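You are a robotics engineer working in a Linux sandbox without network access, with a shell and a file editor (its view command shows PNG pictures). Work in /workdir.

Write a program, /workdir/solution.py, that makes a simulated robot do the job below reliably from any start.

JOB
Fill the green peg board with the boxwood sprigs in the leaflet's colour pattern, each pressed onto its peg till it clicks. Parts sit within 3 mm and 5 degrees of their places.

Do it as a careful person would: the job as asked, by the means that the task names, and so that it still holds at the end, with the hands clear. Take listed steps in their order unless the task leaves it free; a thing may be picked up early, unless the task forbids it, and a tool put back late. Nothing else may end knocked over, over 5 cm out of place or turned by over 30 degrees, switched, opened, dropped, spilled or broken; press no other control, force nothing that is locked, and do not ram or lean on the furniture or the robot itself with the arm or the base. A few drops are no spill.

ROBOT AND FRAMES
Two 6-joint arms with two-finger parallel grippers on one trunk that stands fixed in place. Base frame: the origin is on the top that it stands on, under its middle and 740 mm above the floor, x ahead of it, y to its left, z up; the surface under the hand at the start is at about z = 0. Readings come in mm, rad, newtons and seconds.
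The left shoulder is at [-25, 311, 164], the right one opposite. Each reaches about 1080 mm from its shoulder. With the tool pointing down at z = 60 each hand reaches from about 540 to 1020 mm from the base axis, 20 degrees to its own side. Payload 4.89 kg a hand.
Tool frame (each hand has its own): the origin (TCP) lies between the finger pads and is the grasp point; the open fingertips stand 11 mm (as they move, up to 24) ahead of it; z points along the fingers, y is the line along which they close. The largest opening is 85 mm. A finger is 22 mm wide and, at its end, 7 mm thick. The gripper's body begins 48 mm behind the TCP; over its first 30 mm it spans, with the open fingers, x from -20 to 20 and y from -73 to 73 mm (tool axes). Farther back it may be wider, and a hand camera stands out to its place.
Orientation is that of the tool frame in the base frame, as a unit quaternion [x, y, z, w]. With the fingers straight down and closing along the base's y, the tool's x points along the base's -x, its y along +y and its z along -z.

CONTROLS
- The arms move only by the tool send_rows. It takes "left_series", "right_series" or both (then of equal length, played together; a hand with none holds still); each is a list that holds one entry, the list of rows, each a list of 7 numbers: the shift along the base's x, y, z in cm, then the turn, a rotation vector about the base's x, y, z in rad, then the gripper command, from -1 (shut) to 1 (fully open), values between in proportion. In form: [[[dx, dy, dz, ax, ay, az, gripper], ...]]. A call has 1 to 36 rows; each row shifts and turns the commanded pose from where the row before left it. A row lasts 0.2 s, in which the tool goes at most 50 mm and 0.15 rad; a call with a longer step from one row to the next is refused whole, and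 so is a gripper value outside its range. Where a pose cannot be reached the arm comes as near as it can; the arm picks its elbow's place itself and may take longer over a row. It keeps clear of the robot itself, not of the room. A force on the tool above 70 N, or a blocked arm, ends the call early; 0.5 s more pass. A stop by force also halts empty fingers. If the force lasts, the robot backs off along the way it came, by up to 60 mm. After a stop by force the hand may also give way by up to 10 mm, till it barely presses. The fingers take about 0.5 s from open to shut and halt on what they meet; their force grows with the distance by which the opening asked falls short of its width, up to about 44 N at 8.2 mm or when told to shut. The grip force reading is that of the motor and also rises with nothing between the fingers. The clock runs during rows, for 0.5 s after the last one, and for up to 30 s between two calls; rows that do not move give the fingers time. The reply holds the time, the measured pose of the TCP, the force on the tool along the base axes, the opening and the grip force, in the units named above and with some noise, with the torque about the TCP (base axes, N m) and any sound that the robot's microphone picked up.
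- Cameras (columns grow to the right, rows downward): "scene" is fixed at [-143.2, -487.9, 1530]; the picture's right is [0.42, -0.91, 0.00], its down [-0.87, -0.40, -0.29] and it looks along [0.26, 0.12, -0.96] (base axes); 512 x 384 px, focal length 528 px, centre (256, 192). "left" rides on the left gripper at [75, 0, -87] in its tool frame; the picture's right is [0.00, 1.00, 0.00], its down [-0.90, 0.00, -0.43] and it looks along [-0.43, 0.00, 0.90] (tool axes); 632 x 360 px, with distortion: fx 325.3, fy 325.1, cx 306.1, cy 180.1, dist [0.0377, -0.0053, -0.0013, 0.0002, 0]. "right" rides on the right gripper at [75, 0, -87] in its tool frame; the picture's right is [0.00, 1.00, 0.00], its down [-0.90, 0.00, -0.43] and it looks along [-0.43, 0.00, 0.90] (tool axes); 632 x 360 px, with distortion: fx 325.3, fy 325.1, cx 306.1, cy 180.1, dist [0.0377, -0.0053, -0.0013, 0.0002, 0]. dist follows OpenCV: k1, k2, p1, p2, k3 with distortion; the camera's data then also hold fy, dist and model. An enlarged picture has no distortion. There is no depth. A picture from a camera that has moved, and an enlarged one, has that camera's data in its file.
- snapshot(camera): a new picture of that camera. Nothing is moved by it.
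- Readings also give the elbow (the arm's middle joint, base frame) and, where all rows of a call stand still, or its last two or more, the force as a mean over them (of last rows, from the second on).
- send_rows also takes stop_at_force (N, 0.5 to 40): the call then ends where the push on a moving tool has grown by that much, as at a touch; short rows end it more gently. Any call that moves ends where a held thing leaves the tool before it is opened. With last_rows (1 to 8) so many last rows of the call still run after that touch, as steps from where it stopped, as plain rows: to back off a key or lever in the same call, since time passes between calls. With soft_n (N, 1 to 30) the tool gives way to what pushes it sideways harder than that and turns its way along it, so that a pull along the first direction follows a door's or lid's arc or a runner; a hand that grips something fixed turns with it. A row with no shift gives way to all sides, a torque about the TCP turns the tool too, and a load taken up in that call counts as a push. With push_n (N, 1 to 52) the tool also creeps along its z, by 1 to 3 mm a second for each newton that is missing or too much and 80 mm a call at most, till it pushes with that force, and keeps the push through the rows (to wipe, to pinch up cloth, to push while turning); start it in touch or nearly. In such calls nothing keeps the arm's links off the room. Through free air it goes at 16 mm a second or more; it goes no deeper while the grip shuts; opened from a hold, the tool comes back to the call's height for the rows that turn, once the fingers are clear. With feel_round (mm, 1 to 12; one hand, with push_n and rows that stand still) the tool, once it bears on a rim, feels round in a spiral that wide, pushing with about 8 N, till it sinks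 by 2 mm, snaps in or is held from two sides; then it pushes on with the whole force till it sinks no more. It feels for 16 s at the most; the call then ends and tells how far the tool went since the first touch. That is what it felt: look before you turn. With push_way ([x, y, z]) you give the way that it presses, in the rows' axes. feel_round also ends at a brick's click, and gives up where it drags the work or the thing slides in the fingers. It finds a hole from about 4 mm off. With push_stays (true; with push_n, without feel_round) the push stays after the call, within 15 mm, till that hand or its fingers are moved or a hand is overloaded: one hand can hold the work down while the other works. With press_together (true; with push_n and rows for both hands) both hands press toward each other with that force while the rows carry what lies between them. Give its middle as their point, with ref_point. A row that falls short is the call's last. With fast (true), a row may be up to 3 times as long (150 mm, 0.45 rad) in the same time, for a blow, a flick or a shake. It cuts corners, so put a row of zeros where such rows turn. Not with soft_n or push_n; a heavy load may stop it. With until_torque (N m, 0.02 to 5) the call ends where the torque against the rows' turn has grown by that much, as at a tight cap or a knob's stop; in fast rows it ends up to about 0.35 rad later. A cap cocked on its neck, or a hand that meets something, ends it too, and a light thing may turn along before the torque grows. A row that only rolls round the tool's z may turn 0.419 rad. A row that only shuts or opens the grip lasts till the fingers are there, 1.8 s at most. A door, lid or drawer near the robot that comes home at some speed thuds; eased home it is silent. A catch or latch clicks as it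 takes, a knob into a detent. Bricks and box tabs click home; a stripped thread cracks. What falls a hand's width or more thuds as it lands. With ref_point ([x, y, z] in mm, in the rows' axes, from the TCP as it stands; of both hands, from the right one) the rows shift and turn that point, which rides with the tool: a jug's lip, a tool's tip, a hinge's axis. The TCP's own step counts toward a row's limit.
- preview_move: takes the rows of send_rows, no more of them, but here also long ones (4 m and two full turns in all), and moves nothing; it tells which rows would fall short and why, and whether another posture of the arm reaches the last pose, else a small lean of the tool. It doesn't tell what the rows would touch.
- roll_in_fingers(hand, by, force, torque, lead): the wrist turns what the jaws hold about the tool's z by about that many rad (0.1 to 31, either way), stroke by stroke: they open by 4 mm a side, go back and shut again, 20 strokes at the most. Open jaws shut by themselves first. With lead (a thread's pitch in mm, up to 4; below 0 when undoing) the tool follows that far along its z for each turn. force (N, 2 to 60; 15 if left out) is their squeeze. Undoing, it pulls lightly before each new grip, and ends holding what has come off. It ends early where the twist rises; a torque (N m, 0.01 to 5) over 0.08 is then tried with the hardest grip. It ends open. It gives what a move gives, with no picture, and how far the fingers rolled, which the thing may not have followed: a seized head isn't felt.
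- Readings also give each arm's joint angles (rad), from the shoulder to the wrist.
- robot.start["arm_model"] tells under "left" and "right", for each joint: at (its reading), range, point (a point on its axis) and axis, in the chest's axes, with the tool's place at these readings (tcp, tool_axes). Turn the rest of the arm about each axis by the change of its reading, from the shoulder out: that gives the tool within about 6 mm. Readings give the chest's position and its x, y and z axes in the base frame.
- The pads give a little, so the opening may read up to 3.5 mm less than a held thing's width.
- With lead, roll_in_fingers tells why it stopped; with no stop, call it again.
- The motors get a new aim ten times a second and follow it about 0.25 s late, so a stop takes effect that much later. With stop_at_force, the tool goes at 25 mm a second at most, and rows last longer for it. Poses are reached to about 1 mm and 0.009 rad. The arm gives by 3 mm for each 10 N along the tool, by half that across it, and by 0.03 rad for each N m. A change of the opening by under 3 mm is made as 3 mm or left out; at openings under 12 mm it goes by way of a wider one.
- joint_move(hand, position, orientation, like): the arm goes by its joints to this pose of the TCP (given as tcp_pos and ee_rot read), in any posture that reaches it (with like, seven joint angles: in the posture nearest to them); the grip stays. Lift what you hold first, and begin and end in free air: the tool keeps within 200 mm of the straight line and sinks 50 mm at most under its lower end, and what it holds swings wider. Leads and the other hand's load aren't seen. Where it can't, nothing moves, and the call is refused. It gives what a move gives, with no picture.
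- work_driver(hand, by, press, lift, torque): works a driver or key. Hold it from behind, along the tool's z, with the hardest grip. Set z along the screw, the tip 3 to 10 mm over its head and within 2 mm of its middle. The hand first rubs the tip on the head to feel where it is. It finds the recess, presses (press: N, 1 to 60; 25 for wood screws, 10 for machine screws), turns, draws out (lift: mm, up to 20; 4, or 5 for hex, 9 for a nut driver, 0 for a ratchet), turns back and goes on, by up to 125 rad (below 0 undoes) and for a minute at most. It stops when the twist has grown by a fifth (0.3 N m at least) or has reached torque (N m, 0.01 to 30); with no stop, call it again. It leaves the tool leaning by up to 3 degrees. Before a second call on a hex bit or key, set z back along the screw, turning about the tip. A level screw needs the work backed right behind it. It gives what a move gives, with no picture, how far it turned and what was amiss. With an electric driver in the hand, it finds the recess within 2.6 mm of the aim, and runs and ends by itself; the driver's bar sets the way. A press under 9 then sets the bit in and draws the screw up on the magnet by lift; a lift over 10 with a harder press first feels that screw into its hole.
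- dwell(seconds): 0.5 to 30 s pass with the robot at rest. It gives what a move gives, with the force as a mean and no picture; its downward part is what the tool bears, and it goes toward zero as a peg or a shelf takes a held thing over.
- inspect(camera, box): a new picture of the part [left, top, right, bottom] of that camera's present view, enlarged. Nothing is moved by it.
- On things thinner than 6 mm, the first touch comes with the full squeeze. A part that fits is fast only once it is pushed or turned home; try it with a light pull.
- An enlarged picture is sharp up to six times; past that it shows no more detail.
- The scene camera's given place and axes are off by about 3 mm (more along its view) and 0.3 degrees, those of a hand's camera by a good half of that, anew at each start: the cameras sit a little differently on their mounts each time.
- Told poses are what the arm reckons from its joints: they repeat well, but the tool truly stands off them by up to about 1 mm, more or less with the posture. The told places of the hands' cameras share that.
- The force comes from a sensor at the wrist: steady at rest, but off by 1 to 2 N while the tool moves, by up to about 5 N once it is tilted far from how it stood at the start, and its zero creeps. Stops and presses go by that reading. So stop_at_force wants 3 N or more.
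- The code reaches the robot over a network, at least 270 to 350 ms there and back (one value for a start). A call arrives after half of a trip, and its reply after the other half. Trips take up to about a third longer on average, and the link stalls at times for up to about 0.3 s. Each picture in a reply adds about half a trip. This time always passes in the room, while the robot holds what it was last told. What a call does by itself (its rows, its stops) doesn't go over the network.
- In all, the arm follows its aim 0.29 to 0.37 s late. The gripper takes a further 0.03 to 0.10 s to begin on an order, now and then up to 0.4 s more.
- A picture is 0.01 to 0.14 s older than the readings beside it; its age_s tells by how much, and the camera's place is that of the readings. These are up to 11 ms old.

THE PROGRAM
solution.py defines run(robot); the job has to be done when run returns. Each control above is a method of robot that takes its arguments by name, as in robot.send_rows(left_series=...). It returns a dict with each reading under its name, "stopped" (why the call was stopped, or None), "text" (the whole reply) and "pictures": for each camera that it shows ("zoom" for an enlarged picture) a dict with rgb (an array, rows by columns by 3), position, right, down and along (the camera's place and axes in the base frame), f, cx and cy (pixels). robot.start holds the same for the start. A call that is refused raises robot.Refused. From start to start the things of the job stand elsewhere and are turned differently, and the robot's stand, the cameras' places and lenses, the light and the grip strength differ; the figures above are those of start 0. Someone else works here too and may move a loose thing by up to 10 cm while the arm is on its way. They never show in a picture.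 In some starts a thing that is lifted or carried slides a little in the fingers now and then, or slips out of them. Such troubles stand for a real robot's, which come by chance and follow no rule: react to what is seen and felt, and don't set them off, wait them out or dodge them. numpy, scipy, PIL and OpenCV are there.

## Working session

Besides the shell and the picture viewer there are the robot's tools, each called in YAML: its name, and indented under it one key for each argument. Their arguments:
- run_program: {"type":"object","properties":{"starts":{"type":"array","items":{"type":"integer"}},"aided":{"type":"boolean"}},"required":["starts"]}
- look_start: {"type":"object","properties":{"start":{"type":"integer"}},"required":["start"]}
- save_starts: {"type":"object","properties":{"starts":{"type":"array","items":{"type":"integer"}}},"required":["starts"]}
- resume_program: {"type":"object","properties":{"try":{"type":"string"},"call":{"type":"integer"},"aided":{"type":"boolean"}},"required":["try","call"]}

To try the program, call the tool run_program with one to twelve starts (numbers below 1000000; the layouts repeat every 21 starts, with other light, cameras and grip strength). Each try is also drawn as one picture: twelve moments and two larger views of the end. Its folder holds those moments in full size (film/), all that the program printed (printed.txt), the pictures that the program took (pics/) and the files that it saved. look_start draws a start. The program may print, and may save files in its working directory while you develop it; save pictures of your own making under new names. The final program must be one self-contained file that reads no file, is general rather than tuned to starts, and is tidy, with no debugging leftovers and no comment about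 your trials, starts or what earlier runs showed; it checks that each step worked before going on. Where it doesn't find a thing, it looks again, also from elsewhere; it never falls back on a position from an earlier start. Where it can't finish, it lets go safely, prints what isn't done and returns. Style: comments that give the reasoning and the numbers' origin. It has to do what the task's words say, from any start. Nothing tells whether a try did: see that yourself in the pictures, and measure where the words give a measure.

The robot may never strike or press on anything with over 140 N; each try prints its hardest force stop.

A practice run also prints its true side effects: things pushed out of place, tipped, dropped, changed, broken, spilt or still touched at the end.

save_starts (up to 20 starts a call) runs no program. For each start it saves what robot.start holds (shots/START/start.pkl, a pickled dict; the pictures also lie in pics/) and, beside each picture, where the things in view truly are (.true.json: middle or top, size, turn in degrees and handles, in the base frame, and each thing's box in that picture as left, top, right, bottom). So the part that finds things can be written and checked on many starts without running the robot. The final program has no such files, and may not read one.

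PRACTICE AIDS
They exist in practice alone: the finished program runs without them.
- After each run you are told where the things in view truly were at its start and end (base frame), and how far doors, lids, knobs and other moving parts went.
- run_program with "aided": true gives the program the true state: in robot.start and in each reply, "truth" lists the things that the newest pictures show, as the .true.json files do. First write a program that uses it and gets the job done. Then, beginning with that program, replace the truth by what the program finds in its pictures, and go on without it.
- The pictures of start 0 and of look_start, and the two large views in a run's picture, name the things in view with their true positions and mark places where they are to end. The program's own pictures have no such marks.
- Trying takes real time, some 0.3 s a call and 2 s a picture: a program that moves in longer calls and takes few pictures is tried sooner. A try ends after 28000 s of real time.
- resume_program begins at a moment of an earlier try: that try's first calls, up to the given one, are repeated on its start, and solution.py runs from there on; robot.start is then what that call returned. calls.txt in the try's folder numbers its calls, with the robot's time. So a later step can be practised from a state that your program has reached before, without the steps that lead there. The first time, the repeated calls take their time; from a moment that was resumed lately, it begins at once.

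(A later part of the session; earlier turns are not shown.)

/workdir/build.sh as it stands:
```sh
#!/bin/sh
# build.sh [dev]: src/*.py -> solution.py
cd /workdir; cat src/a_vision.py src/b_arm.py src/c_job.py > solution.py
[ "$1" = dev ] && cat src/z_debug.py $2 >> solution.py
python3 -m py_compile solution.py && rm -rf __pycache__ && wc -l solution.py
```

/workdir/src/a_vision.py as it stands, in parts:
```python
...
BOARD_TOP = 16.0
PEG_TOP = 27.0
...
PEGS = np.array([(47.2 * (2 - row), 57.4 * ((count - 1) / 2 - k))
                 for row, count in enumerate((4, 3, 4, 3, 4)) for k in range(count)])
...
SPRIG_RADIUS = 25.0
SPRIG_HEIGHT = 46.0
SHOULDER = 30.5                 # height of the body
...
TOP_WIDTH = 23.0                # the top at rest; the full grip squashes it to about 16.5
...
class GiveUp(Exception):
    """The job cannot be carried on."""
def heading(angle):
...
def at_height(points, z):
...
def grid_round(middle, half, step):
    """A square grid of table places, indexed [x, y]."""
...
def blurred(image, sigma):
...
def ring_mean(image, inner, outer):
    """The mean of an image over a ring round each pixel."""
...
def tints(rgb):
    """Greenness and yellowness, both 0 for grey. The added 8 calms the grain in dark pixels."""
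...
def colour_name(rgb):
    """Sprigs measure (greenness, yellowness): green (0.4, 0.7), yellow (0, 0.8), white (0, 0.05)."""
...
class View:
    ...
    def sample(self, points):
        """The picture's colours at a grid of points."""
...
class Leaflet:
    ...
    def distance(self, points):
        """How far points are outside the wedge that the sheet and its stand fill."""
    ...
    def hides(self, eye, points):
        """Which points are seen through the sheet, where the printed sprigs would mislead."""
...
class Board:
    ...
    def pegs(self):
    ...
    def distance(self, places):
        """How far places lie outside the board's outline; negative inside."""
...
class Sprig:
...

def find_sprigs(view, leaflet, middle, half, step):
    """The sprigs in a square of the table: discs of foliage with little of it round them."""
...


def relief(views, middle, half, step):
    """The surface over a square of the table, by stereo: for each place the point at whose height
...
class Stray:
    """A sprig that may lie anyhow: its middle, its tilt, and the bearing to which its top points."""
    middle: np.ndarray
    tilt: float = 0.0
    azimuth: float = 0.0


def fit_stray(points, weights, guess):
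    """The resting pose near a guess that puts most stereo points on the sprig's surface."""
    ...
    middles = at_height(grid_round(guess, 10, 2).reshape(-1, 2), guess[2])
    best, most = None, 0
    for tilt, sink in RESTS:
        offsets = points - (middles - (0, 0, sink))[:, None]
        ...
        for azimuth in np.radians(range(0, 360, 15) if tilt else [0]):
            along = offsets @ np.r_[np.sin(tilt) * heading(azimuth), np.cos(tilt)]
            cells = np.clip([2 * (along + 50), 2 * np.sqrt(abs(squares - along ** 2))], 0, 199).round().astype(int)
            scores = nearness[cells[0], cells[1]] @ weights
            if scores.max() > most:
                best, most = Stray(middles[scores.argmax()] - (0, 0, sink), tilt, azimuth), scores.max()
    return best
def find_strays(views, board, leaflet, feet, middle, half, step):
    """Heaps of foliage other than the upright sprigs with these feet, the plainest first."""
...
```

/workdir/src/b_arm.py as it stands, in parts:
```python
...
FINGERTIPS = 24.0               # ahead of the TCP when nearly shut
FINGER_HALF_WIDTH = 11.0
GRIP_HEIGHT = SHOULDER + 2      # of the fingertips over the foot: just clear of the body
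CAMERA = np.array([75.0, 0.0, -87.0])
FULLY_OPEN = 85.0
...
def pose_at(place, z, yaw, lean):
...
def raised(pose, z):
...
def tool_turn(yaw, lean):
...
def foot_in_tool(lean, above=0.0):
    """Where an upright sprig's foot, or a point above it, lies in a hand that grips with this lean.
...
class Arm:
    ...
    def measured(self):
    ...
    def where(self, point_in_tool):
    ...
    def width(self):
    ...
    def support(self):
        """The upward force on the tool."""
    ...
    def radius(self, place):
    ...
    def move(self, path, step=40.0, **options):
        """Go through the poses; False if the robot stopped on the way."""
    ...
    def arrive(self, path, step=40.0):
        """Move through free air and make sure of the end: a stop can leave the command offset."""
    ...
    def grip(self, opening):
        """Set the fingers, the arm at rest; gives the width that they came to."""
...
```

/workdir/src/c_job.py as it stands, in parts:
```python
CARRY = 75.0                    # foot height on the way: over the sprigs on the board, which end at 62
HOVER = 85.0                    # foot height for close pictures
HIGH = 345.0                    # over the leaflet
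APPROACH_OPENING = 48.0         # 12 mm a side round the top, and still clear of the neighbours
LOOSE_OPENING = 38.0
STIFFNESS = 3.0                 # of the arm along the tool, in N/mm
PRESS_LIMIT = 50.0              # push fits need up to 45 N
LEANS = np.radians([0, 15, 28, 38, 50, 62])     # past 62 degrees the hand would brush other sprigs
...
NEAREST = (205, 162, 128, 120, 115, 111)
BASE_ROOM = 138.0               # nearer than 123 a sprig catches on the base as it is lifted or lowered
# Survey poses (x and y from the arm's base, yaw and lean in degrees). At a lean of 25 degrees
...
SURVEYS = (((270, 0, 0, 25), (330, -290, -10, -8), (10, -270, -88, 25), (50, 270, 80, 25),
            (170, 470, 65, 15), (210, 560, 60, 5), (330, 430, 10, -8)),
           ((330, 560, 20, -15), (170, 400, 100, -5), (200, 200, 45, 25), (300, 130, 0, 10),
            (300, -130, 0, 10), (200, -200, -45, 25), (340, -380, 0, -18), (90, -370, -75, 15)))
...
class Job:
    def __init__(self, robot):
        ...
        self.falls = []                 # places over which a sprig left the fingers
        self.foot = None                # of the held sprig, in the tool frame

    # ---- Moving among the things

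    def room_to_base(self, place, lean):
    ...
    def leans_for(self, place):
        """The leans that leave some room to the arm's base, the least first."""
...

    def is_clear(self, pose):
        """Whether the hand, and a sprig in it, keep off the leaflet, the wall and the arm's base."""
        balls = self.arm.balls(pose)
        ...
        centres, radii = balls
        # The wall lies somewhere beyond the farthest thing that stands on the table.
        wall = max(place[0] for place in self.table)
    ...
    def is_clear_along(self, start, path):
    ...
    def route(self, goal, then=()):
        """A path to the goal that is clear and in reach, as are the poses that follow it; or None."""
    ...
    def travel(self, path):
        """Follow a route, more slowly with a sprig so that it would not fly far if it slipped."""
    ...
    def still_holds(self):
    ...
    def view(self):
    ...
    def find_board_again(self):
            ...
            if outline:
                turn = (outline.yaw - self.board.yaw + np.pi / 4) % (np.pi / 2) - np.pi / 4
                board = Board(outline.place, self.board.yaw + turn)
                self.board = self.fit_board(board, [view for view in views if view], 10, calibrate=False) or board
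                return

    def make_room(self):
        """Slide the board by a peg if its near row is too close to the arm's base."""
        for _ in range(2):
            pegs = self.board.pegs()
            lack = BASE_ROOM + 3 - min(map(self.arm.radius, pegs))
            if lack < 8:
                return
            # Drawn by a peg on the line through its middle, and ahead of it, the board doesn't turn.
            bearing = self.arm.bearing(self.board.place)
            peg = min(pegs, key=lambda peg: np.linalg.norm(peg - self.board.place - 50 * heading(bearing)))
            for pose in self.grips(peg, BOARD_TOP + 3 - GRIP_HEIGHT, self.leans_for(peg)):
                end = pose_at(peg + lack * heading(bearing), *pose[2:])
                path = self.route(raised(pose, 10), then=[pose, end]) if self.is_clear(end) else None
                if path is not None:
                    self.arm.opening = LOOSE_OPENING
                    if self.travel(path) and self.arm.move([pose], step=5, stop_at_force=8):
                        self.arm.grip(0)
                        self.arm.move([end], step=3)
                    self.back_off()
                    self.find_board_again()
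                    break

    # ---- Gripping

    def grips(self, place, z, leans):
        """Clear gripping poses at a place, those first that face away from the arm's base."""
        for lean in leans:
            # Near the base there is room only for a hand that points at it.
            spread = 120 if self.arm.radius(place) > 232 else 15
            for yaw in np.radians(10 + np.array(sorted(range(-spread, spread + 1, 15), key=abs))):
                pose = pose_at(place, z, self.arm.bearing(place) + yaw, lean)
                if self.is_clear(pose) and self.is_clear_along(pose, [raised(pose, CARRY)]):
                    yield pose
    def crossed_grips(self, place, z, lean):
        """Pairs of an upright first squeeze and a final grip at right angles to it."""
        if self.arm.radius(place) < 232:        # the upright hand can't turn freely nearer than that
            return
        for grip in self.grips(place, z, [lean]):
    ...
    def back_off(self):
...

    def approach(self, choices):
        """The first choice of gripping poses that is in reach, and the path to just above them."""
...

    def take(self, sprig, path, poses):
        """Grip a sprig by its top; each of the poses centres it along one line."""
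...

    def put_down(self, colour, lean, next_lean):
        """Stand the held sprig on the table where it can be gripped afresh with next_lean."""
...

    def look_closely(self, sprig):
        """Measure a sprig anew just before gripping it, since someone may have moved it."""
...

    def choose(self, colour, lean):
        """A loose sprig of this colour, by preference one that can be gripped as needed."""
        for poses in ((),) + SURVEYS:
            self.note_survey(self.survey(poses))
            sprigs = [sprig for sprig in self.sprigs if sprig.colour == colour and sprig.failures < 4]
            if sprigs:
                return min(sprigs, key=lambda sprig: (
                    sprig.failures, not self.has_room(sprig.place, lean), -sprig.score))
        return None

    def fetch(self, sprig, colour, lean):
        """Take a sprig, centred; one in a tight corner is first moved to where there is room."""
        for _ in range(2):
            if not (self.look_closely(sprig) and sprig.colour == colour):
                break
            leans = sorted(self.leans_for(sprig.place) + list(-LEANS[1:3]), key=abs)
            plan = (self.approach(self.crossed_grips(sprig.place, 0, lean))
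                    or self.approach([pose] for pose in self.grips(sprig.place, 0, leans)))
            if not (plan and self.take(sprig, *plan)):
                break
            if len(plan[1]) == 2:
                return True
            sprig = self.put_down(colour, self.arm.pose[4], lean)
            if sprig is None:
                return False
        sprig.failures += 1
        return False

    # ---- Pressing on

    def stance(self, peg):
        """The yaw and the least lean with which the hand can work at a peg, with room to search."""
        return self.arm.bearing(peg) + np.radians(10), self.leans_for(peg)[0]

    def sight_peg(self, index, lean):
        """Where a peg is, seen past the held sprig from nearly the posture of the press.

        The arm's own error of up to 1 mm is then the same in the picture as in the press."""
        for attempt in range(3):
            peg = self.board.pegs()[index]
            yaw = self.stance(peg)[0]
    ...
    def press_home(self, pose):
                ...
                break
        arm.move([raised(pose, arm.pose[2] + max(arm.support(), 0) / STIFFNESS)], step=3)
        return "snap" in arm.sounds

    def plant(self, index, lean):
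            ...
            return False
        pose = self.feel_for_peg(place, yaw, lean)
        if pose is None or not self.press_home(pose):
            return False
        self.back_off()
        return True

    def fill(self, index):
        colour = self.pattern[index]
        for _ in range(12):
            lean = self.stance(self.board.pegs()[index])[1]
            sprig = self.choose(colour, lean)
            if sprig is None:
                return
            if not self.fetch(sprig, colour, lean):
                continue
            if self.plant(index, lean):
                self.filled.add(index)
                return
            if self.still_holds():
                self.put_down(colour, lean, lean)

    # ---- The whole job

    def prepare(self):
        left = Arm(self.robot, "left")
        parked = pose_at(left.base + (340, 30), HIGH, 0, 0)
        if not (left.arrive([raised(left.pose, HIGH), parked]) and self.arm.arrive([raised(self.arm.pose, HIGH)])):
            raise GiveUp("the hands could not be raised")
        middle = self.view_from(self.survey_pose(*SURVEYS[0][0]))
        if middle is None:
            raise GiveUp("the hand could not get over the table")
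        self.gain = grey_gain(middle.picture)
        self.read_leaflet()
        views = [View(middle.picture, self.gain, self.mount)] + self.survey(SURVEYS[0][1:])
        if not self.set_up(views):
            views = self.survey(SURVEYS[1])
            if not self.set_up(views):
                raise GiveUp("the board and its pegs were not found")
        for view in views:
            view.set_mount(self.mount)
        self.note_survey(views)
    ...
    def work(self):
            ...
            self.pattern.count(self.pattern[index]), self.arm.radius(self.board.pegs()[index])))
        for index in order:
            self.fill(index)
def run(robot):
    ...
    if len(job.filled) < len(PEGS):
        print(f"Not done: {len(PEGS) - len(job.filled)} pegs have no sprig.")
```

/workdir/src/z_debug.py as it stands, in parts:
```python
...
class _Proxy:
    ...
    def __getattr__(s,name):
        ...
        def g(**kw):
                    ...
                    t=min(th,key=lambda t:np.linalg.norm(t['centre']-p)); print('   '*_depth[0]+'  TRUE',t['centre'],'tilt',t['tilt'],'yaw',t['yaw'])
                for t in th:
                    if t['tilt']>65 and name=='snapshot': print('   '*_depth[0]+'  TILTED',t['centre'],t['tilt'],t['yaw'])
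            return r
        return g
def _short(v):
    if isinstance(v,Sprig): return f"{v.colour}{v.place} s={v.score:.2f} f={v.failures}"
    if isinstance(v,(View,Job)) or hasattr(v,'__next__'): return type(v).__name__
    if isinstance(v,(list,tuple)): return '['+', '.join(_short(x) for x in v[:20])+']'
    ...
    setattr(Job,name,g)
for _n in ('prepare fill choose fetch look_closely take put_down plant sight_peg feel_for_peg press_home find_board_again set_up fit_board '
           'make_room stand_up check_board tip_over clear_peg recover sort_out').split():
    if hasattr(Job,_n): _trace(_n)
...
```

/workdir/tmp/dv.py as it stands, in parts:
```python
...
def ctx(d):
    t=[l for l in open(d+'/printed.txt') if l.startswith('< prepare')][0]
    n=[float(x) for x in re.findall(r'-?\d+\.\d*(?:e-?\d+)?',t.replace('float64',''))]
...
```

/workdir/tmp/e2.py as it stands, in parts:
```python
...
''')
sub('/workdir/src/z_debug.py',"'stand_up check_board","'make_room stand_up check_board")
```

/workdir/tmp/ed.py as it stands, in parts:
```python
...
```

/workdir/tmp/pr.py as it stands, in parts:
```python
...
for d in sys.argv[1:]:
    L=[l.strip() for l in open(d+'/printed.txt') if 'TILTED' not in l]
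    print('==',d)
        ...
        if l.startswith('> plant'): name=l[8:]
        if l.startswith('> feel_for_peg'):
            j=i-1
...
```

```bash
cd /workdir && cat > tmp/e5.py <<'E'
from ed import *
block(V,'def find_strays',None,'''def find_strays(views, board, leaflet, feet, middle, half, step):
    """Heaps of foliage other than the upright sprigs with these feet, the plainest first."""
    if len(views) < 3:
        return []
    points, agreement = relief(views, middle, half, step)
    places, z = points[..., :2], points[..., 2]
    # What is known: the table, the board with its pegs, and a roomy cone over each sprig.
    known = np.where(board.distance(places) < 8, PEG_TOP + 3, 12.0)
    for foot in feet:
        beyond_top = np.maximum(np.linalg.norm(places - foot[:2], axis=-1) - TOP_WIDTH / 2, 0)
        known = np.maximum(known, foot[2] + SPRIG_HEIGHT + 6 - beyond_top)
    heap = (agreement > 0.3) & (z > known) & ~leaflet.hides(views[0].eye, points)
    # Strongly tinted leaves make up 14 % or more even of a white sprig.
    leafy = ring_mean(heap & (tints(views[0].sample(points))[1] > 0.42), 0, SPRIG_RADIUS / step) > 0.06
    strays = []
    while len(strays) < 4:
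        # A sprig fills 60 % or more of this disc; the blur finds the middle where it fills all.
        cover = ring_mean(heap, 0, 18 / step)
        bulk = blurred(np.float32(heap * np.minimum(z - known + 10, 30)), 10 / step) * (leafy & (cover > 0.45))
        if not bulk.any():
            break
        peak = places[np.unravel_index(bulk.argmax(), bulk.shape)]
        away = np.linalg.norm(places - peak, axis=-1)
        # On the board it may lie on pegs or on other sprigs, so its height has to be measured.
        top = np.percentile(z[heap & (away < 20)], 85) if board.distance(peak) < 15 else 0
        guess = at_height(peak, max(top - 17, SPRIG_HEIGHT / 2))
        near = heap & (away < 36)
        strays.append(fit_stray(points[near][::3], agreement[near][::3], guess))
        strays[-1].dbg = round(float(cover[away == 0][0]), 2)
        heap &= (away > 20) & (np.linalg.norm(places - strays[-1].middle[:2], axis=-1) > 30)
    return strays
''')
E
(cd tmp; python3 e5.py); python3 tmp/fs.py | cut -c1-250
```

```text
44.0 w 1.1 2.0s
   W  [*50>48@90 e[-1, 0, 0] 1.0] 
   C  [*50>48@90 e[-1, 0, 0] 0.91]
44.1 g 1.1 1.6s
   W  [50>48@105 e[-3, -2, 0] 0.99] [*124>48@0 e[9, 2, 3] 0.89] [*124>124@225 e[5, 42, 0] 0.56 FALSE [ 328. -194.   21.]] 
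   C  [50>124@90 e[1, -11, -3] 0.88] [*124>124@270 e[1, -3, 0] 0.76]
44.2 y 1.1 1.8s
   W  [*124>48@180 e[-5, 0, 3] 0.98] [50>48@120 e[0, -3, 0] 0.97] [124>48@345 e[9, -3, 3] 0.81] 
   C  [*124>124@195 e[-3, 1, 0] 0.75] [124>124@270 e[0, -1, 0] 0.68] [50>124@225 e[8, 1, -3] 0.65]
44.3 g 1.1 1.7s
   W  [*124>124@45 e[2, -1, 0] 0.97] [124>48@0 e[5, 0, 3] 0.86] 
   C  [*124>124@315 e[-1, -3, 0] 0.76]
44.4 w 1.2 1.7s
   W  [*124>124@195 e[-2, 0, 0] 0.97] [124>124@60 e[-2, 1, 0] 0.98] [50>124@60 e[4, 1, -3] 0.8] 
   C  [*124>124@180 e[-3, -2, 0] 0.8]
44.5 g 1.1 1.4s
   W  [*124>124@315 e[-2, 1, 0] 0.7] 
   C  [*124>124@315 e[-2, -2, 0] 0.78]
44.6 y 1.0 1.5s
   W  [*68>124@30 e[9, -1, -4] 0.95] 
   C  [*68>124@15 e[10, -3, -4] 0.92]
44.7 g 1.0 1.7s
   W  [*124>48@300 e[4, -3, 3] 1.0] [68>48@180 e[-1, 1, -1] 0.78] 
   C  [*124>124@255 e[1, -4, 0] 0.9]
44.8 g 0.9 1.7s
   W  [148>124@105 e[-2, -5, -1] 1.0] [124>48@75 e[-4, -1, 3] 0.7] [0>124@165 e[-35, 79, -2] 0.61 FALSE [  98.65 -444.46   21.  ]] [*50>124@90 e[5, -3, -7] 0.84] 
   C  [148>48@105 e[-2, 1, 5] 0.92] [*50>48@210 e[-3, -4, -3] 0.84]
47.0 w 1.0 1.5s
   W  [*124>124@30 e[2, -2, 0] 0.99] 
   C  [*124>124@30 e[1, 0, 0] 0.73]
47.1 g 1.0 1.5s
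   W  [*124>124@150 e[-3, -3, 0] 0.97] [124>48@315 e[0, -4, 3] 0.83] [*124>124@90 e[19, -37, 0] 0.6 FALSE [ 356. -240.   21.]] 
   C  [124>124@15 e[6, 0, 0] 0.82] [*124>124@180 e[-3, -3, 0] 0.7]
47.2 y 1.0 1.5s
   W  [*0>124@330 e[5, -4, -2] 1.0] [124>48@315 e[5, -35, 3] 1.0 FALSE [ 342. -238.   24.]] [124>48@330 e[0, 0, 3] 0.86] [124>124@180 e[-1, 1, 0] 0.75] 
   C  [*0>0@0 e[0, -3, 0] 0.9]
47.3 g 1.0 1.5s
   W  [*46>48@150 e[3, -3, 0] 1.0] [124>48@315 e[0, -2, 3] 0.92] [0>0@0 e[-1, -2, 0] 0.98] [124>124@240 e[-7, -33, 0] 0.92 FALSE [ 330. -236.   21.]] 
   C  [*46>48@150 e[1, -1, 0] 0.76]
47.4 w 1.0 1.4s
   W  [*50>48@150 e[1, 1, 0] 0.97] [*50>124@300 e[47, -23, -3] 0.56 FALSE [276. -22.  21.]] 
   C  [*50>48@150 e[1, 0, 0] 0.9]
47.5 g 0.7 1.4s
   W  [124>124@150 e[-3, -4, 0] 0.97] [*33>124@165 e[-6, -4, -4] 0.95] [46>48@75 e[10, -15, 0] 0.9] [46>124@285 e[-2, -55, -3] 0.55 FALSE [ 182.59 -185.96   21.  ]] 
   C  [*33>124@195 e[-5, -3, -1] 0.88]
47.6 y 0.9 1.3s
   W  [124>124@0 e[2, -1, 0] 0.98] [49>124@180 e[2, -4, -8] 0.86] [*50>124@0 e[-1, 2, -7] 0.98] 
   C  [*50>48@270 e[-5, -3, -2] 0.86] [49>124@165 e[4, -3, -4] 0.61]
47.7 g 0.9 1.2s
   W  [124>124@270 e[-4, -1, 0] 0.99] [0>48@30 e[145, 25, -15] 0.86 FALSE [ 439.59 -398.96   24.  ]] [50>124@0 e[-1, 2, -7] 0.93] [49>124@225 e[2, 2, -4] 0.61] 
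   C  [*0>0@0 e[3, 2, 0] 0.94]
47.8 g 0.8 1.6s
   W  [124>124@75 e[-6, 5, 0] 1.0] [46>48@135 e[-2, 1, -1] 0.95] [0>0@0 e[1, 0, 0] 1.0] [0>0@0 e[6, -4, 0] 1.0] 
   C  [0>0@0 e[-2, -3, 3] 0.9] [46>48@135 e[-3, -1, 1] 0.77] [50>124@120 e[9, -8, -3] 0.54]
```

```bash
cd /workdir && cat > tmp/e6.py <<'E'
from ed import *
sub(V,"        strays[-1].dbg = round(float(cover[away == 0][0]), 2)\n","")
sub(V,'''    """A sprig that may lie anyhow: its middle, its tilt, and the bearing to which its top points."""
    middle: np.ndarray
    tilt: float = 0.0
    azimuth: float = 0.0
''','''    """A sprig that may lie anyhow: its middle, and its axis from the foot to the top."""
    middle: np.ndarray
    axis: np.ndarray
''')
sub(V,'''            along = offsets @ np.r_[np.sin(tilt) * heading(azimuth), np.cos(tilt)]
''','''            axis = np.r_[np.sin(tilt) * heading(azimuth), np.cos(tilt)]
            along = offsets @ axis
''')
sub(V,"Stray(middles[scores.argmax()] - (0, 0, sink), tilt, azimuth)","Stray(middles[scores.argmax()] - (0, 0, sink), axis)")
sub(V,"best, most = None, 0\n    for tilt","best, most = None, -1\n    for tilt")
sub(A,'''CAMERA = np.array''','''PADS = np.array([0.0, 0.0, 12.0])   # where a fallen sprig's middle is gripped
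CAMERA = np.array''')
sub(J,'''LOOSE_OPENING = 38.0
''','''LOOSE_OPENING = 38.0
BODY_OPENING = 64.0             # 7 mm a side round the leaves
''')
sub(J,'''    def is_clear(self, pose):
        """Whether the hand, and a sprig in it, keep off the leaflet, the wall and the arm's base."""''','''    def standing(self):
        """The feet of the sprigs that are known to stand on the table or on their pegs."""
        planted = at_height(self.board.pegs()[list(self.filled)], BOARD_TOP)
        return np.vstack([planted] + [at_height(sprig.place, 0) for sprig in self.sprigs])

    def is_clear(self, pose):
        """Whether the hand, and a sprig in it, keep off the leaflet, the wall, the arm's base and,
        but for the fingers, the standing sprigs."""''')
sub(J,'''        # The wall lies somewhere''','''        if pose[2] < CARRY / 2:
            gaps = np.linalg.norm(centres[:, None] - self.standing() - (0, 0, 22), axis=-1) - radii[:, None]
            if (gaps[radii > 20] < 22).any():
                return False
        # The wall lies somewhere''')
sub(J,'''        self.foot = None
        self.arm.grip(max(self.arm.width() + 14, LOOSE_OPENING) if self.arm.width() < 70 else FULLY_OPEN)
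''','''        self.foot = None
        if self.arm.opening == 0:
            self.arm.grip(LOOSE_OPENING if self.arm.width() < TOP_WIDTH + 3 else BODY_OPENING)
''')
block(J,'    def approach(self','    def take(self','''    def approach(self, choices, above=22):
        """The first choice of gripping poses that is in reach, and the path to a place above them."""
        for _, poses in zip(range(16), choices):
            path = self.route(raised(poses[0], poses[0][2] + above), then=poses + [raised(poses[-1], CARRY)])
            if path is not None:
                return path, poses
        return None

''')
block(J,'    def put_down(self','    def look_closely','''    def put_down(self, lean, next_lean=0.0):
        """Set the held sprig on the table where it can be gripped afresh with next_lean; gives
        the place, or None if it fell."""
        tried = []
        for spot in self.free_spots(self.arm.pose):
            if len(tried) == 8 or not self.still_holds():
                break
            if any(np.linalg.norm(spot - other) < 60 for other in tried):
                continue
            z = tool_turn(0, lean).apply(foot_in_tool(lean) - self.foot)[2]
            pose = next(self.grips(spot, z, [lean]), None)
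            # The sprig will be found a little off the spot, so there has to be room to spare.
            if pose is None or not self.has_room(spot, next_lean) or not self.has_room(spot + (10, 0), next_lean):
                continue
            tried.append(spot)
            if not self.travel(self.route(raised(pose, CARRY), then=[pose])):
                continue
            # A touch higher up than a slid sprig could explain means that something is in the way.
            self.arm.move([raised(pose, z - 3)], step=5, stop_at_force=6)
            if self.still_holds() and self.arm.pose[2] < z + 14:
                place = self.arm.where(self.foot)[:2]
                self.back_off()
                return place
            self.arm.arrive([raised(pose, CARRY)])
        if self.still_holds():
            raise GiveUp("there is no free place to put a sprig down")
        return None

    def put_aside(self, sprig, next_lean):
        """Stand a sprig that is held by its top on the table again; False if it fell."""
        sprig.place = self.put_down(self.arm.pose[4], next_lean)
        if sprig.place is not None:
            self.sprigs.append(sprig)
        return sprig.place is not None

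''')
block(J,'    def choose(self','    # ---- Pressing on','''    def choose(self, colour, lean):
        """A loose sprig of this colour, by preference one that can be gripped as needed."""
        searches = [lambda: None] + [lambda poses=poses: self.note_survey(self.survey(poses)) for poses in SURVEYS]
        searches += [lambda place=place: self.gather(place) for place in [self.board.place] + self.blanks[-3:]]
        for search in searches:
            search()
            sprigs = [sprig for sprig in self.sprigs if sprig.colour == colour and sprig.failures < 4]
            if sprigs:
                return min(sprigs, key=lambda sprig: (
                    sprig.failures, not self.has_room(sprig.place, lean), -sprig.score))
        return None

    def fetch(self, sprig, colour, lean):
        """Take a sprig, centred; one in a tight corner is first moved to where there is room."""
        for _ in range(2):
            if not (self.look_closely(sprig) and sprig.colour == colour):
                break
            plan = (self.approach(self.crossed_grips(sprig.place, 0, lean))
                    or self.approach([pose] for pose in self.grips(sprig.place, 0, self.any_leans(sprig.place))))
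            if not (plan and self.take(sprig, *plan)):
                # It may have been moved just now, or lie tipped over.
                self.sprigs.remove(sprig)
                again = self.stand_up(at_height(sprig.place, SPRIG_HEIGHT / 2))
                if again:
                    again.failures = sprig.failures + 1
                else:
                    self.blanks.append(sprig.place)
                return False
            if len(plan[1]) == 2:
                return True
            if not self.put_aside(sprig, lean):
                return False
        sprig.failures += 1
        return False

    # ---- Fallen sprigs

    def strays_round(self, point, views, half, step):
        strays = find_strays(views, self.board, self.leaflet, self.standing(), point, half, step)
        return [stray for stray in strays if self.arm.radius(stray.middle) > 100]       # not the arm's base

    def righting_lean(self, stray, yaw, lean):
        """The lean that turns a stray most nearly upright once it is gripped like this. The camera
        limits it to 28 degrees one way, and the knuckles to 50 the other."""
        turn = np.arctan2(-stray.axis[:2] @ heading(yaw), stray.axis[2])
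        return np.clip(lean + turn, -LEANS[2], max(LEANS[4], lean))

    def crowding(self, point, yaw):
        """By how much the open fingers round a point would cut into standing sprigs or the board."""
        fingers = point[:2] + np.outer((-1, 1), (BODY_OPENING / 2 + 5) * heading(yaw + np.pi / 2))
        feet = self.standing()
        tips = point[2] - (FINGERTIPS - PADS[2]) - feet[:, 2]
        radii = np.interp(tips, (SHOULDER - 6, SHOULDER + 2, SPRIG_HEIGHT, SPRIG_HEIGHT + 6),
                          (SPRIG_RADIUS, TOP_WIDTH / 2, TOP_WIDTH / 2, -FINGER_HALF_WIDTH))
        cuts = radii + FINGER_HALF_WIDTH - np.linalg.norm(fingers[:, None] - feet[:, :2], axis=-1)
        edge = FINGER_HALF_WIDTH - self.board.distance(fingers).min() if point[2] < BOARD_TOP + 12 else 0
        return max(cuts.max(initial=0), min(edge, 6))

    def body_grips(self, stray, failed):
        """Clear poses that grip a stray round its middle: first those with room for the fingers,
        and of these first those from which it can be turned best. Yaws that failed come last."""
        def rank(pose):
            yaw, lean = pose[3:]
            turn = tool_turn(yaw, self.righting_lean(stray, yaw, lean)) * tool_turn(yaw, lean).inv()
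            tilt = np.arccos(np.clip(turn.apply(stray.axis)[2], -1, 1))
            return (sum(abs(np.sin(yaw - other)) < 0.4 for other in failed), self.crowding(stray.middle, yaw) // 4,
                    tilt + abs(lean) / 10 + abs(yaw - bearing) / 100)

        bearing = self.arm.bearing(stray.middle)
        yaws = range(-180, 150, 15) if self.arm.radius(stray.middle) > TURNING_ROOM else (-5, 10, 25)
        poses = [np.r_[stray.middle - tool_turn(yaw, lean).apply(PADS - foot_in_tool(lean)), yaw, lean]
                 for yaw in bearing + np.radians(yaws) for lean in self.any_leans(stray.middle)]
        return ([pose] for pose in sorted(poses, key=rank) if self.is_clear_along(raised(pose, CARRY), [pose]))

    def lift(self, stray, path, pose, lean):
        """Pick up a stray that is to be put down with this lean."""
        arm = self.arm
        arm.opening = BODY_OPENING
        if self.travel(path):
            if not arm.move([pose], step=4, stop_at_force=5):
                arm.move([raised(arm.pose, arm.pose[2] + 5)])       # the fingers reach farther as they shut
            unloaded, gripped = arm.support(), arm.pose
            if arm.grip(0) > 13:
                tcp, turn = arm.measured()
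                middle = turn.inv().apply(stray.middle - tcp) * (1, 0, 1)
                arm.move([raised(gripped, gripped[2] + 6)], step=2)
                # A sprig weighs next to nothing: a pull means that the fingers hold the board too.
                if unloaded - arm.support() < 2:
                    self.foot = middle + tool_turn(0, lean).inv().apply([0, 0, -SPRIG_HEIGHT / 2])
                    self.draw_from_base()
                    return True
                arm.move([gripped], step=2)
        self.back_off()
        return False

    def stand_up(self, point):
        """See how the sprig at a point lies, and turn it till it stands on the table; gives it then.

        One that lies on its top takes two rounds, since the hand turns it by 78 degrees at most."""
        failed = []
        for _ in range(8):
            views = self.stereo_views(point, HOVER + max(point[2] - 40, 0))
            strays = [stray for stray in self.strays_round(point, views, 70, 0.8)
                      if np.linalg.norm((stray.middle - point)[:2]) < 50]
            if not strays:
                return None
            stray = min(strays, key=lambda stray: np.linalg.norm(stray.middle - point))
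            if self.board.distance(stray.middle[:2]) < 15:
                stray.axis = np.array([0.0, 0.0, 1.0])      # among pegs it may lie anyhow: move it first
            elif stray.axis[2] == 1:
                self.sprigs.append(Sprig(stray.middle[:2], colour_at(views[0], stray.middle), 1.0))
                return self.sprigs[-1]
            plan = self.approach(self.body_grips(stray, failed), above=45)
            if plan is None:
                return None
            path, (pose,) = plan
            lean = self.righting_lean(stray, *pose[3:])
            if self.lift(stray, path, pose, lean):
                place, failed = self.put_down(lean), []
                if place is None:
                    return None
                point = at_height(place, SPRIG_HEIGHT / 2)
            else:
                point, failed = stray.middle, failed + [pose[3]]
        return None

    def gather(self, place):
        """Stand up the sprigs round a place that are not on the lists; whether there were any."""
        point = at_height(place, SPRIG_HEIGHT / 2)
        views = self.stereo_views(point, HIGH - 60)
        # If the board has moved, the sprigs on it must not be taken for strays.
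        if self.board.distance(place) < 200:
            board = self.fit_board(self.board, views, 6, calibrate=False)
            if board is None:
                self.find_board_again()
        return any([self.stand_up(stray.middle) for stray in self.strays_round(point, views, 200, 2.0)])

    def recover(self):
        """Look for what slipped out of the fingers. A sprig may roll nearly 200 mm."""
        for _ in range(5):
            if self.falls:
                place = self.falls.pop()
                self.robot.dwell(seconds=2)
                for shift in [0] + [170 * heading(k * np.pi / 2) for k in range(4)]:
                    if self.gather(place + shift) or self.falls:
                        break

''')
sub(J,'''    def standing(self):''','''    def any_leans(self, place):
        """These and two leans the other way, which keep the hand off the wall or the leaflet."""
        return sorted(self.leans_for(place) + list(-LEANS[1:3]), key=abs)

    def standing(self):''')
sub(J,"spread = 120 if self.arm.radius(place) > 232 else 15","spread = 120 if self.arm.radius(place) > TURNING_ROOM else 15")
sub(J,"        if self.arm.radius(place) < 232:        # the upright hand can't turn freely nearer than that\n","        if self.arm.radius(place) < TURNING_ROOM:\n")
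sub(J,"BASE_ROOM = ","TURNING_ROOM = 232.0            # nearer than this the upright hand can't turn freely\nBASE_ROOM = ")
sub(V,'''def find_sprigs(view''','''def colour_at(view, middle):
    """The colour of the upright sprig with this middle."""
    return colour_name(view.sample(at_height(grid_round(middle, 12, 1), middle[2] + 8)).mean((0, 1)))


def find_sprigs(view''')
sub(J,'''                turn = (outline.yaw - self.board.yaw + np.pi / 4) % (np.pi / 2) - np.pi / 4
                board = Board(outline.place, self.board.yaw + turn)
''','''                turn = (outline.yaw - self.board.yaw + np.pi / 4) % (np.pi / 2) - np.pi / 4
                # The outline is good to about 4 mm, so within that the earlier measure stands.
                moved = np.linalg.norm(outline.place - self.board.place) + 100 * abs(turn) > 6
                board = Board(outline.place, self.board.yaw + turn) if moved else self.board
''')
block(J,'        pose = self.feel_for_peg(place','    # ---- The whole job','''        pose = self.feel_for_peg(place, yaw, lean)
        if pose is not None:
            self.press_home(pose)
        if "snap" not in self.arm.sounds:
            return False
        self.filled.add(index)
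        self.back_off()
        return True

    def fill(self, index):
        colour = self.pattern[index]
        for _ in range(12):
            lean = self.stance(self.board.pegs()[index])[1]
            sprig = self.choose(colour, lean)
            if sprig is None:
                return
            if self.fetch(sprig, colour, lean):
                if self.plant(index, lean):
                    return
                sprig.failures += 1
                if self.still_holds() and self.put_aside(sprig, lean):
                    self.gather(self.board.pegs()[index])       # something may lie in the way
            self.recover()

    def is_seated(self, index, views):
        """Whether stereo pictures show a top at a peg, of the right colour and at the right height.

        A seated top reads 42 mm over the board; one that stood on the peg's tip would read 53."""
        if len(views) < 3:
            return False
        peg = self.board.pegs()[index]
        points, agreement = relief(views, peg, 20, 1.0)
        top = (np.linalg.norm(points[..., :2] - peg, axis=-1) < 8) & (agreement > 0.3)
        return (top.sum() > 20 and abs(np.median(points[top][:, 2]) - BOARD_TOP - 42) < 7
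                and colour_at(views[0], at_height(peg, BOARD_TOP + SPRIG_HEIGHT / 2)) == self.pattern[index])

    def check_board(self):
        """Look over the planted sprigs, closely where in doubt, and strike off those that fail."""
        for last_look in (False, True):
            views = self.stereo_views(at_height(self.board.place, BOARD_TOP + SHOULDER), HIGH - 100)
            doubtful = [index for index in self.filled if not self.is_seated(index, views)]
            if len(doubtful) < len(self.filled) / 2 or last_look:
                break
            self.find_board_again()
        for index in doubtful:
            if not self.is_seated(index, self.stereo_views(at_height(self.board.pegs()[index], PEG_TOP + SHOULDER), HOVER + 30)):
                self.filled.remove(index)

''')
sub(J,'''        arm.move([raised(pose, arm.pose[2] + max(arm.support(), 0) / STIFFNESS)], step=3)
        return "snap" in arm.sounds
''','''        arm.move([raised(pose, arm.pose[2] + max(arm.support(), 0) / STIFFNESS)], step=3)
''')
block(J,'        for index in order:',None,'''        for _ in range(2):
            for index in order:
                if index not in self.filled:
                    self.fill(index)
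            self.check_board()
            if len(self.filled) == len(PEGS):
                return
            self.blanks.clear()
            for sprig in self.sprigs:
                sprig.failures = 0

    def finish(self):
        """Set down whatever is still held, and take the open hand away from the work."""
        if self.still_holds():
            self.arm.move([raised(self.arm.pose, -GRIP_HEIGHT)], step=5, stop_at_force=6)
        self.back_off()
        self.arm.opening = FULLY_OPEN
        self.travel(self.route(self.survey_pose(*SURVEYS[0][0])))


def run(robot):
    job = Job(robot)
    try:
        job.work()
    except (GiveUp, robot.Refused) as reason:
        print(f"Stopped: {reason}.")
    job.finish()
    if len(job.filled) < len(PEGS):
        print(f"Not done: {len(PEGS) - len(job.filled)} of the {len(PEGS)} pegs have no sprig.")
''')
sub('/workdir/src/z_debug.py',"'make_room stand_up check_board tip_over clear_peg recover sort_out'","'make_room stand_up check_board gather lift strays_round is_seated finish'")
sub('/workdir/src/z_debug.py',"    if isinstance(v,(View,Job))","    if isinstance(v,Stray): return f'stray{v.middle} tilt {np.degrees(np.arccos(v.axis[2])):.0f} az {np.degrees(np.arctan2(v.axis[1],v.axis[0])):.0f}'\n    if isinstance(v,(View,Job))")
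sub('/workdir/src/z_debug.py',"""                for t in th:
                    if t['tilt']>65 and name=='snapshot': print('   '*_depth[0]+'  TILTED',t['centre'],t['tilt'],t['yaw'])
""","")
E
(cd tmp; python3 e6.py) && cat > tmp/sum.py <<'E'
import sys,re,glob
# sum.py [-q] run-dirs... : one line per fill (-q: only the eventful ones)
quiet='-q' in sys.argv
def out(line):
    if not quiet or re.search(r'fail|FAIL|False|STAND|GATHER|HEARD|STOP|BOARD|probes(\d\d|[4-9])|snap@([3-9]\d)',line) or 'snap' not in line: print(line)
sq=lambda t:re.sub(r'\s+',' ',t)
for d in [a for a in sys.argv[1:] if a!='-q']:
    print('==',d); line=''; st=[]; n=0
    for l in open(d+'/printed.txt'):
        t=l.strip()
        if t.startswith('> '): st.append(t.split()[1])
        elif t.startswith('< '): st.pop()
        if t.startswith('< prepare'): print(re.sub(r'array|np.float64|place=|\s+',' ',t).split('[yellow')[0].split('[green')[0].split('[white')[0][14:]+line); line=''
        elif t.startswith('> fill'): line+=t[2:]+':'
        elif t.startswith('< look_closely'): line+=' L'+sq(t[15:]).replace('True ','').split(' s=')[0]
        elif t.startswith('< take'): line+=' T'+('' if 'True' in t else 'fail')
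        elif t.startswith('> put_down'): line+=' PUT'
        elif t.startswith('> plant'): line+=' lean'+t.split()[-1]
        elif t.startswith('< sight_peg'): line+=' dev'+sq(t.split('dev')[-1])
        elif t.startswith('> feel_for_peg'): p0=[float(x) for x in re.findall(r'-?[\d.]+',t)[:2]]; n=0
        elif t.startswith('< feel_for_peg'):
            p=re.findall(r'-?[\d.]+',t); line+=f' probes{n//2}'+(f'({float(p[0])-p0[0]:.1f},{float(p[1])-p0[1]:.1f})' if p else 'FAIL')
        elif t.startswith('> ') and t.split()[1] in ('find_board_again','stand_up','gather','check_board'): line+=' '+t.split()[1].upper()
        elif t.startswith('< strays_round'): line+=' S'+sq(t[15:]).replace('stray','')
        elif t.startswith('< lift'): line+=' lift'+t[7:]
        elif t.startswith('< is_seated False'): line+=' doubt'
        elif t.startswith(('< fill','< check_board')): out(line); line=''
        elif t.startswith('#'):
            n+=1
            if 'snap ' in t+' ' : line+=' snap@'+re.search(r'F \[.*?, .*?, (.*?)\]',t)[1]
            if 'STOP' in t and not (st and st[-1]=='put_down' and 'touch' in t.split('STOP')[1]): line+=' STOP'+t.split()[0]+':'+t.split('STOP')[1].split('):')[-1][:30]
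            m=re.search(r' w [\d.]+ (\w.*?)(STOP|$)',t)
            if m and 'snap' not in m[1] and not m[1].startswith('STOP'): line+=' HEARD '+m[1]
        elif t.startswith(('REAL','Not done','Stopped','Traceback','Note','DROP')) or 'Error' in t: print(line,t); line=''
E
cat > tmp/x6.py <<'E'
# deliberate drops with the real recovery
_plant=Job.plant; _count=[0]
def _dropping(self,index,lean):
    _count[0]+=1; k=_count[0]; arm=self.arm; rng=np.random.default_rng(k+int(self.robot.start['right_tcp_pos'][2]*10))
    if k in DROPS:
        peg=self.board.pegs()[index]; f=DROPS[k]; p=arm.pose[:2]*(1-f)+peg*f+rng.normal(0,15,2)
        pose=pose_at(p,CARRY+5,arm.bearing(p),max(lean,self.leans_for(p)[0],0.26*rng.integers(0,2)))
        if self.travel(self.route(pose)):
            arm.grip(40); self.robot.dwell(seconds=1); arm.grip(0); print('DROP at',pose); self.still_holds(); return False
    return _plant(self,index,lean)
DROPS={1:0.4,4:1.0,8:0.5,13:1.0,19:1.0,22:0.9}
Job.plant=_dropping
E
./build.sh dev tmp/x6.py; grep -o "stopped in row 17.*" runs/018_start0/printed.txt | head -1
```

```text
1413 solution.py
stopped in row 17 (right hand): the force on the tool changed by as much as was asked; the commanded pose now lies on the row's line, as far along as the tool got
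```

run_program:
  starts: [42,43]
  aided: true

```text
start 42: the program ran to its end; ended at 2509 s after 1726 calls; force stops 0; side effects: none; picture: runs/025_start42/film.png
truly, at the start (base frame, mm): boxwood sprig middle [515.0, -553.0, 23.0], turned -155.0 degrees; boxwood sprig middle [438.0, -662.0, 23.0], turned 134.0 degrees; boxwood sprig middle [421.0, -29.0, 23.0], turned -145.0 degrees; boxwood sprig middle [344.0, -530.0, 23.0], turned 23.0 degrees; boxwood sprig middle [324.0, -613.0, 23.0], turned -97.0 degrees; boxwood sprig middle [314.0, 53.0, 23.0], turned -164.0 degrees; boxwood sprig middle [431.0, -546.0, 23.0], turned -56.0 degrees; boxwood sprig middle [228.0, -661.0, 23.0], turned 84.0 degrees; boxwood sprig middle [352.0, -722.0, 23.0], turned -30.0 degrees; boxwood sprig middle [551.0, -633.0, 23.0], turned 165.0 degrees; boxwood sprig middle [98.0, -727.0, 23.0], turned 40.0 degrees; boxwood sprig middle [191.0, -30.0, 23.0], turned 21.0 degrees; boxwood sprig middle [633.0, -656.0, 23.0], turned -64.0 degrees; boxwood sprig middle [247.0, -557.0, 23.0], turned 160.0 degrees; boxwood sprig middle [552.0, 12.0, 23.0], turned 63.0 degrees; boxwood sprig middle [422.0, -137.0, 23.0], turned -48.0 degrees
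truly, at the end (base frame, mm): boxwood sprig middle [228.0, -309.0, 39.0], turned -100.0 degrees; boxwood sprig middle [416.0, -424.0, 39.0], turned 99.0 degrees; boxwood sprig middle [323.0, -253.0, 39.0], turned -155.0 degrees; boxwood sprig middle [228.0, -423.0, 39.0], turned 44.0 degrees; boxwood sprig middle [322.0, -367.0, 39.0], turned -51.0 degrees; boxwood sprig middle [275.0, -338.0, 39.0], turned 65.0 degrees; boxwood sprig middle [322.0, -310.0, 39.0], turned -21.0 degrees; boxwood sprig middle [322.0, -424.0, 39.0], turned 135.0 degrees; boxwood sprig middle [275.0, -281.0, 39.0], turned 42.0 degrees; boxwood sprig middle [369.0, -281.0, 39.0], turned -146.0 degrees; boxwood sprig middle [416.0, -310.0, 39.0], turned 118.0 degrees; boxwood sprig middle [369.0, -395.0, 39.0], turned 123.0 degrees; boxwood sprig middle [369.0, -338.0, 39.0], turned -30.0 degrees; boxwood sprig middle [275.0, -395.0, 39.0], turned 51.0 degrees; boxwood sprig middle [416.0, -367.0, 39.0], turned -161.0 degrees; boxwood sprig middle [229.0, -252.0, 39.0], turned 146.0 degrees

start 43: the program ran to its end; ended at 2315 s after 1672 calls; force stops 0; side effects: none; picture: runs/025_start43/film.png
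truly, at the start (base frame, mm): boxwood sprig middle [500.0, -746.0, 23.0], turned 116.0 degrees; boxwood sprig middle [64.0, -672.0, 23.0], turned -49.0 degrees; boxwood sprig middle [352.0, -623.0, 23.0], turned 27.0 degrees; boxwood sprig middle [157.0, -693.0, 23.0], turned -106.0 degrees; boxwood sprig middle [331.0, -228.0, 23.0], turned -78.0 degrees; boxwood sprig middle [651.0, -736.0, 23.0], turned 18.0 degrees; boxwood sprig middle [432.0, -618.0, 23.0], turned 92.0 degrees; boxwood sprig middle [342.0, -790.0, 23.0], turned -64.0 degrees; boxwood sprig middle [495.0, -840.0, 23.0], turned -90.0 degrees; boxwood sprig middle [401.0, -709.0, 23.0], turned 131.0 degrees; boxwood sprig middle [255.0, -803.0, 23.0], turned -171.0 degrees; boxwood sprig middle [508.0, -615.0, 23.0], turned -178.0 degrees; boxwood sprig middle [229.0, -628.0, 23.0], turned 88.0 degrees; boxwood sprig middle [445.0, -228.0, 23.0], turned -3.0 degrees; boxwood sprig middle [483.0, -85.0, 23.0], turned 105.0 degrees; boxwood leaflet middle [618.0, -358.0, 133.0], turned -90.0 degrees
truly, at the end (base frame, mm): boxwood sprig middle [325.0, -532.0, 39.0], turned 130.0 degrees; boxwood sprig middle [325.0, -361.0, 39.0], turned 55.0 degrees; boxwood sprig middle [419.0, -532.0, 39.0], turned 87.0 degrees; boxwood sprig middle [231.0, -475.0, 39.0], turned 44.0 degrees; boxwood sprig middle [278.0, -503.0, 39.0], turned -56.0 degrees; boxwood sprig middle [278.0, -446.0, 39.0], turned -147.0 degrees; boxwood sprig middle [278.0, -389.0, 39.0], turned 69.0 degrees; boxwood sprig middle [231.0, -418.0, 39.0], turned 120.0 degrees; boxwood sprig middle [325.0, -418.0, 39.0], turned -11.0 degrees; boxwood sprig middle [176.0, -416.0, 21.0], turned -80.0 degrees; boxwood sprig middle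 [419.0, -475.0, 39.0], turned -97.0 degrees; boxwood sprig middle [325.0, -475.0, 39.0], turned -165.0 degrees; boxwood sprig middle [372.0, -446.0, 39.0], turned 76.0 degrees; boxwood sprig middle [372.0, -389.0, 39.0], turned -149.0 degrees; boxwood sprig middle [231.0, -361.0, 39.0], turned 103.0 degrees; boxwood sprig middle [231.0, -532.0, 39.0], turned -180.0 degrees
```

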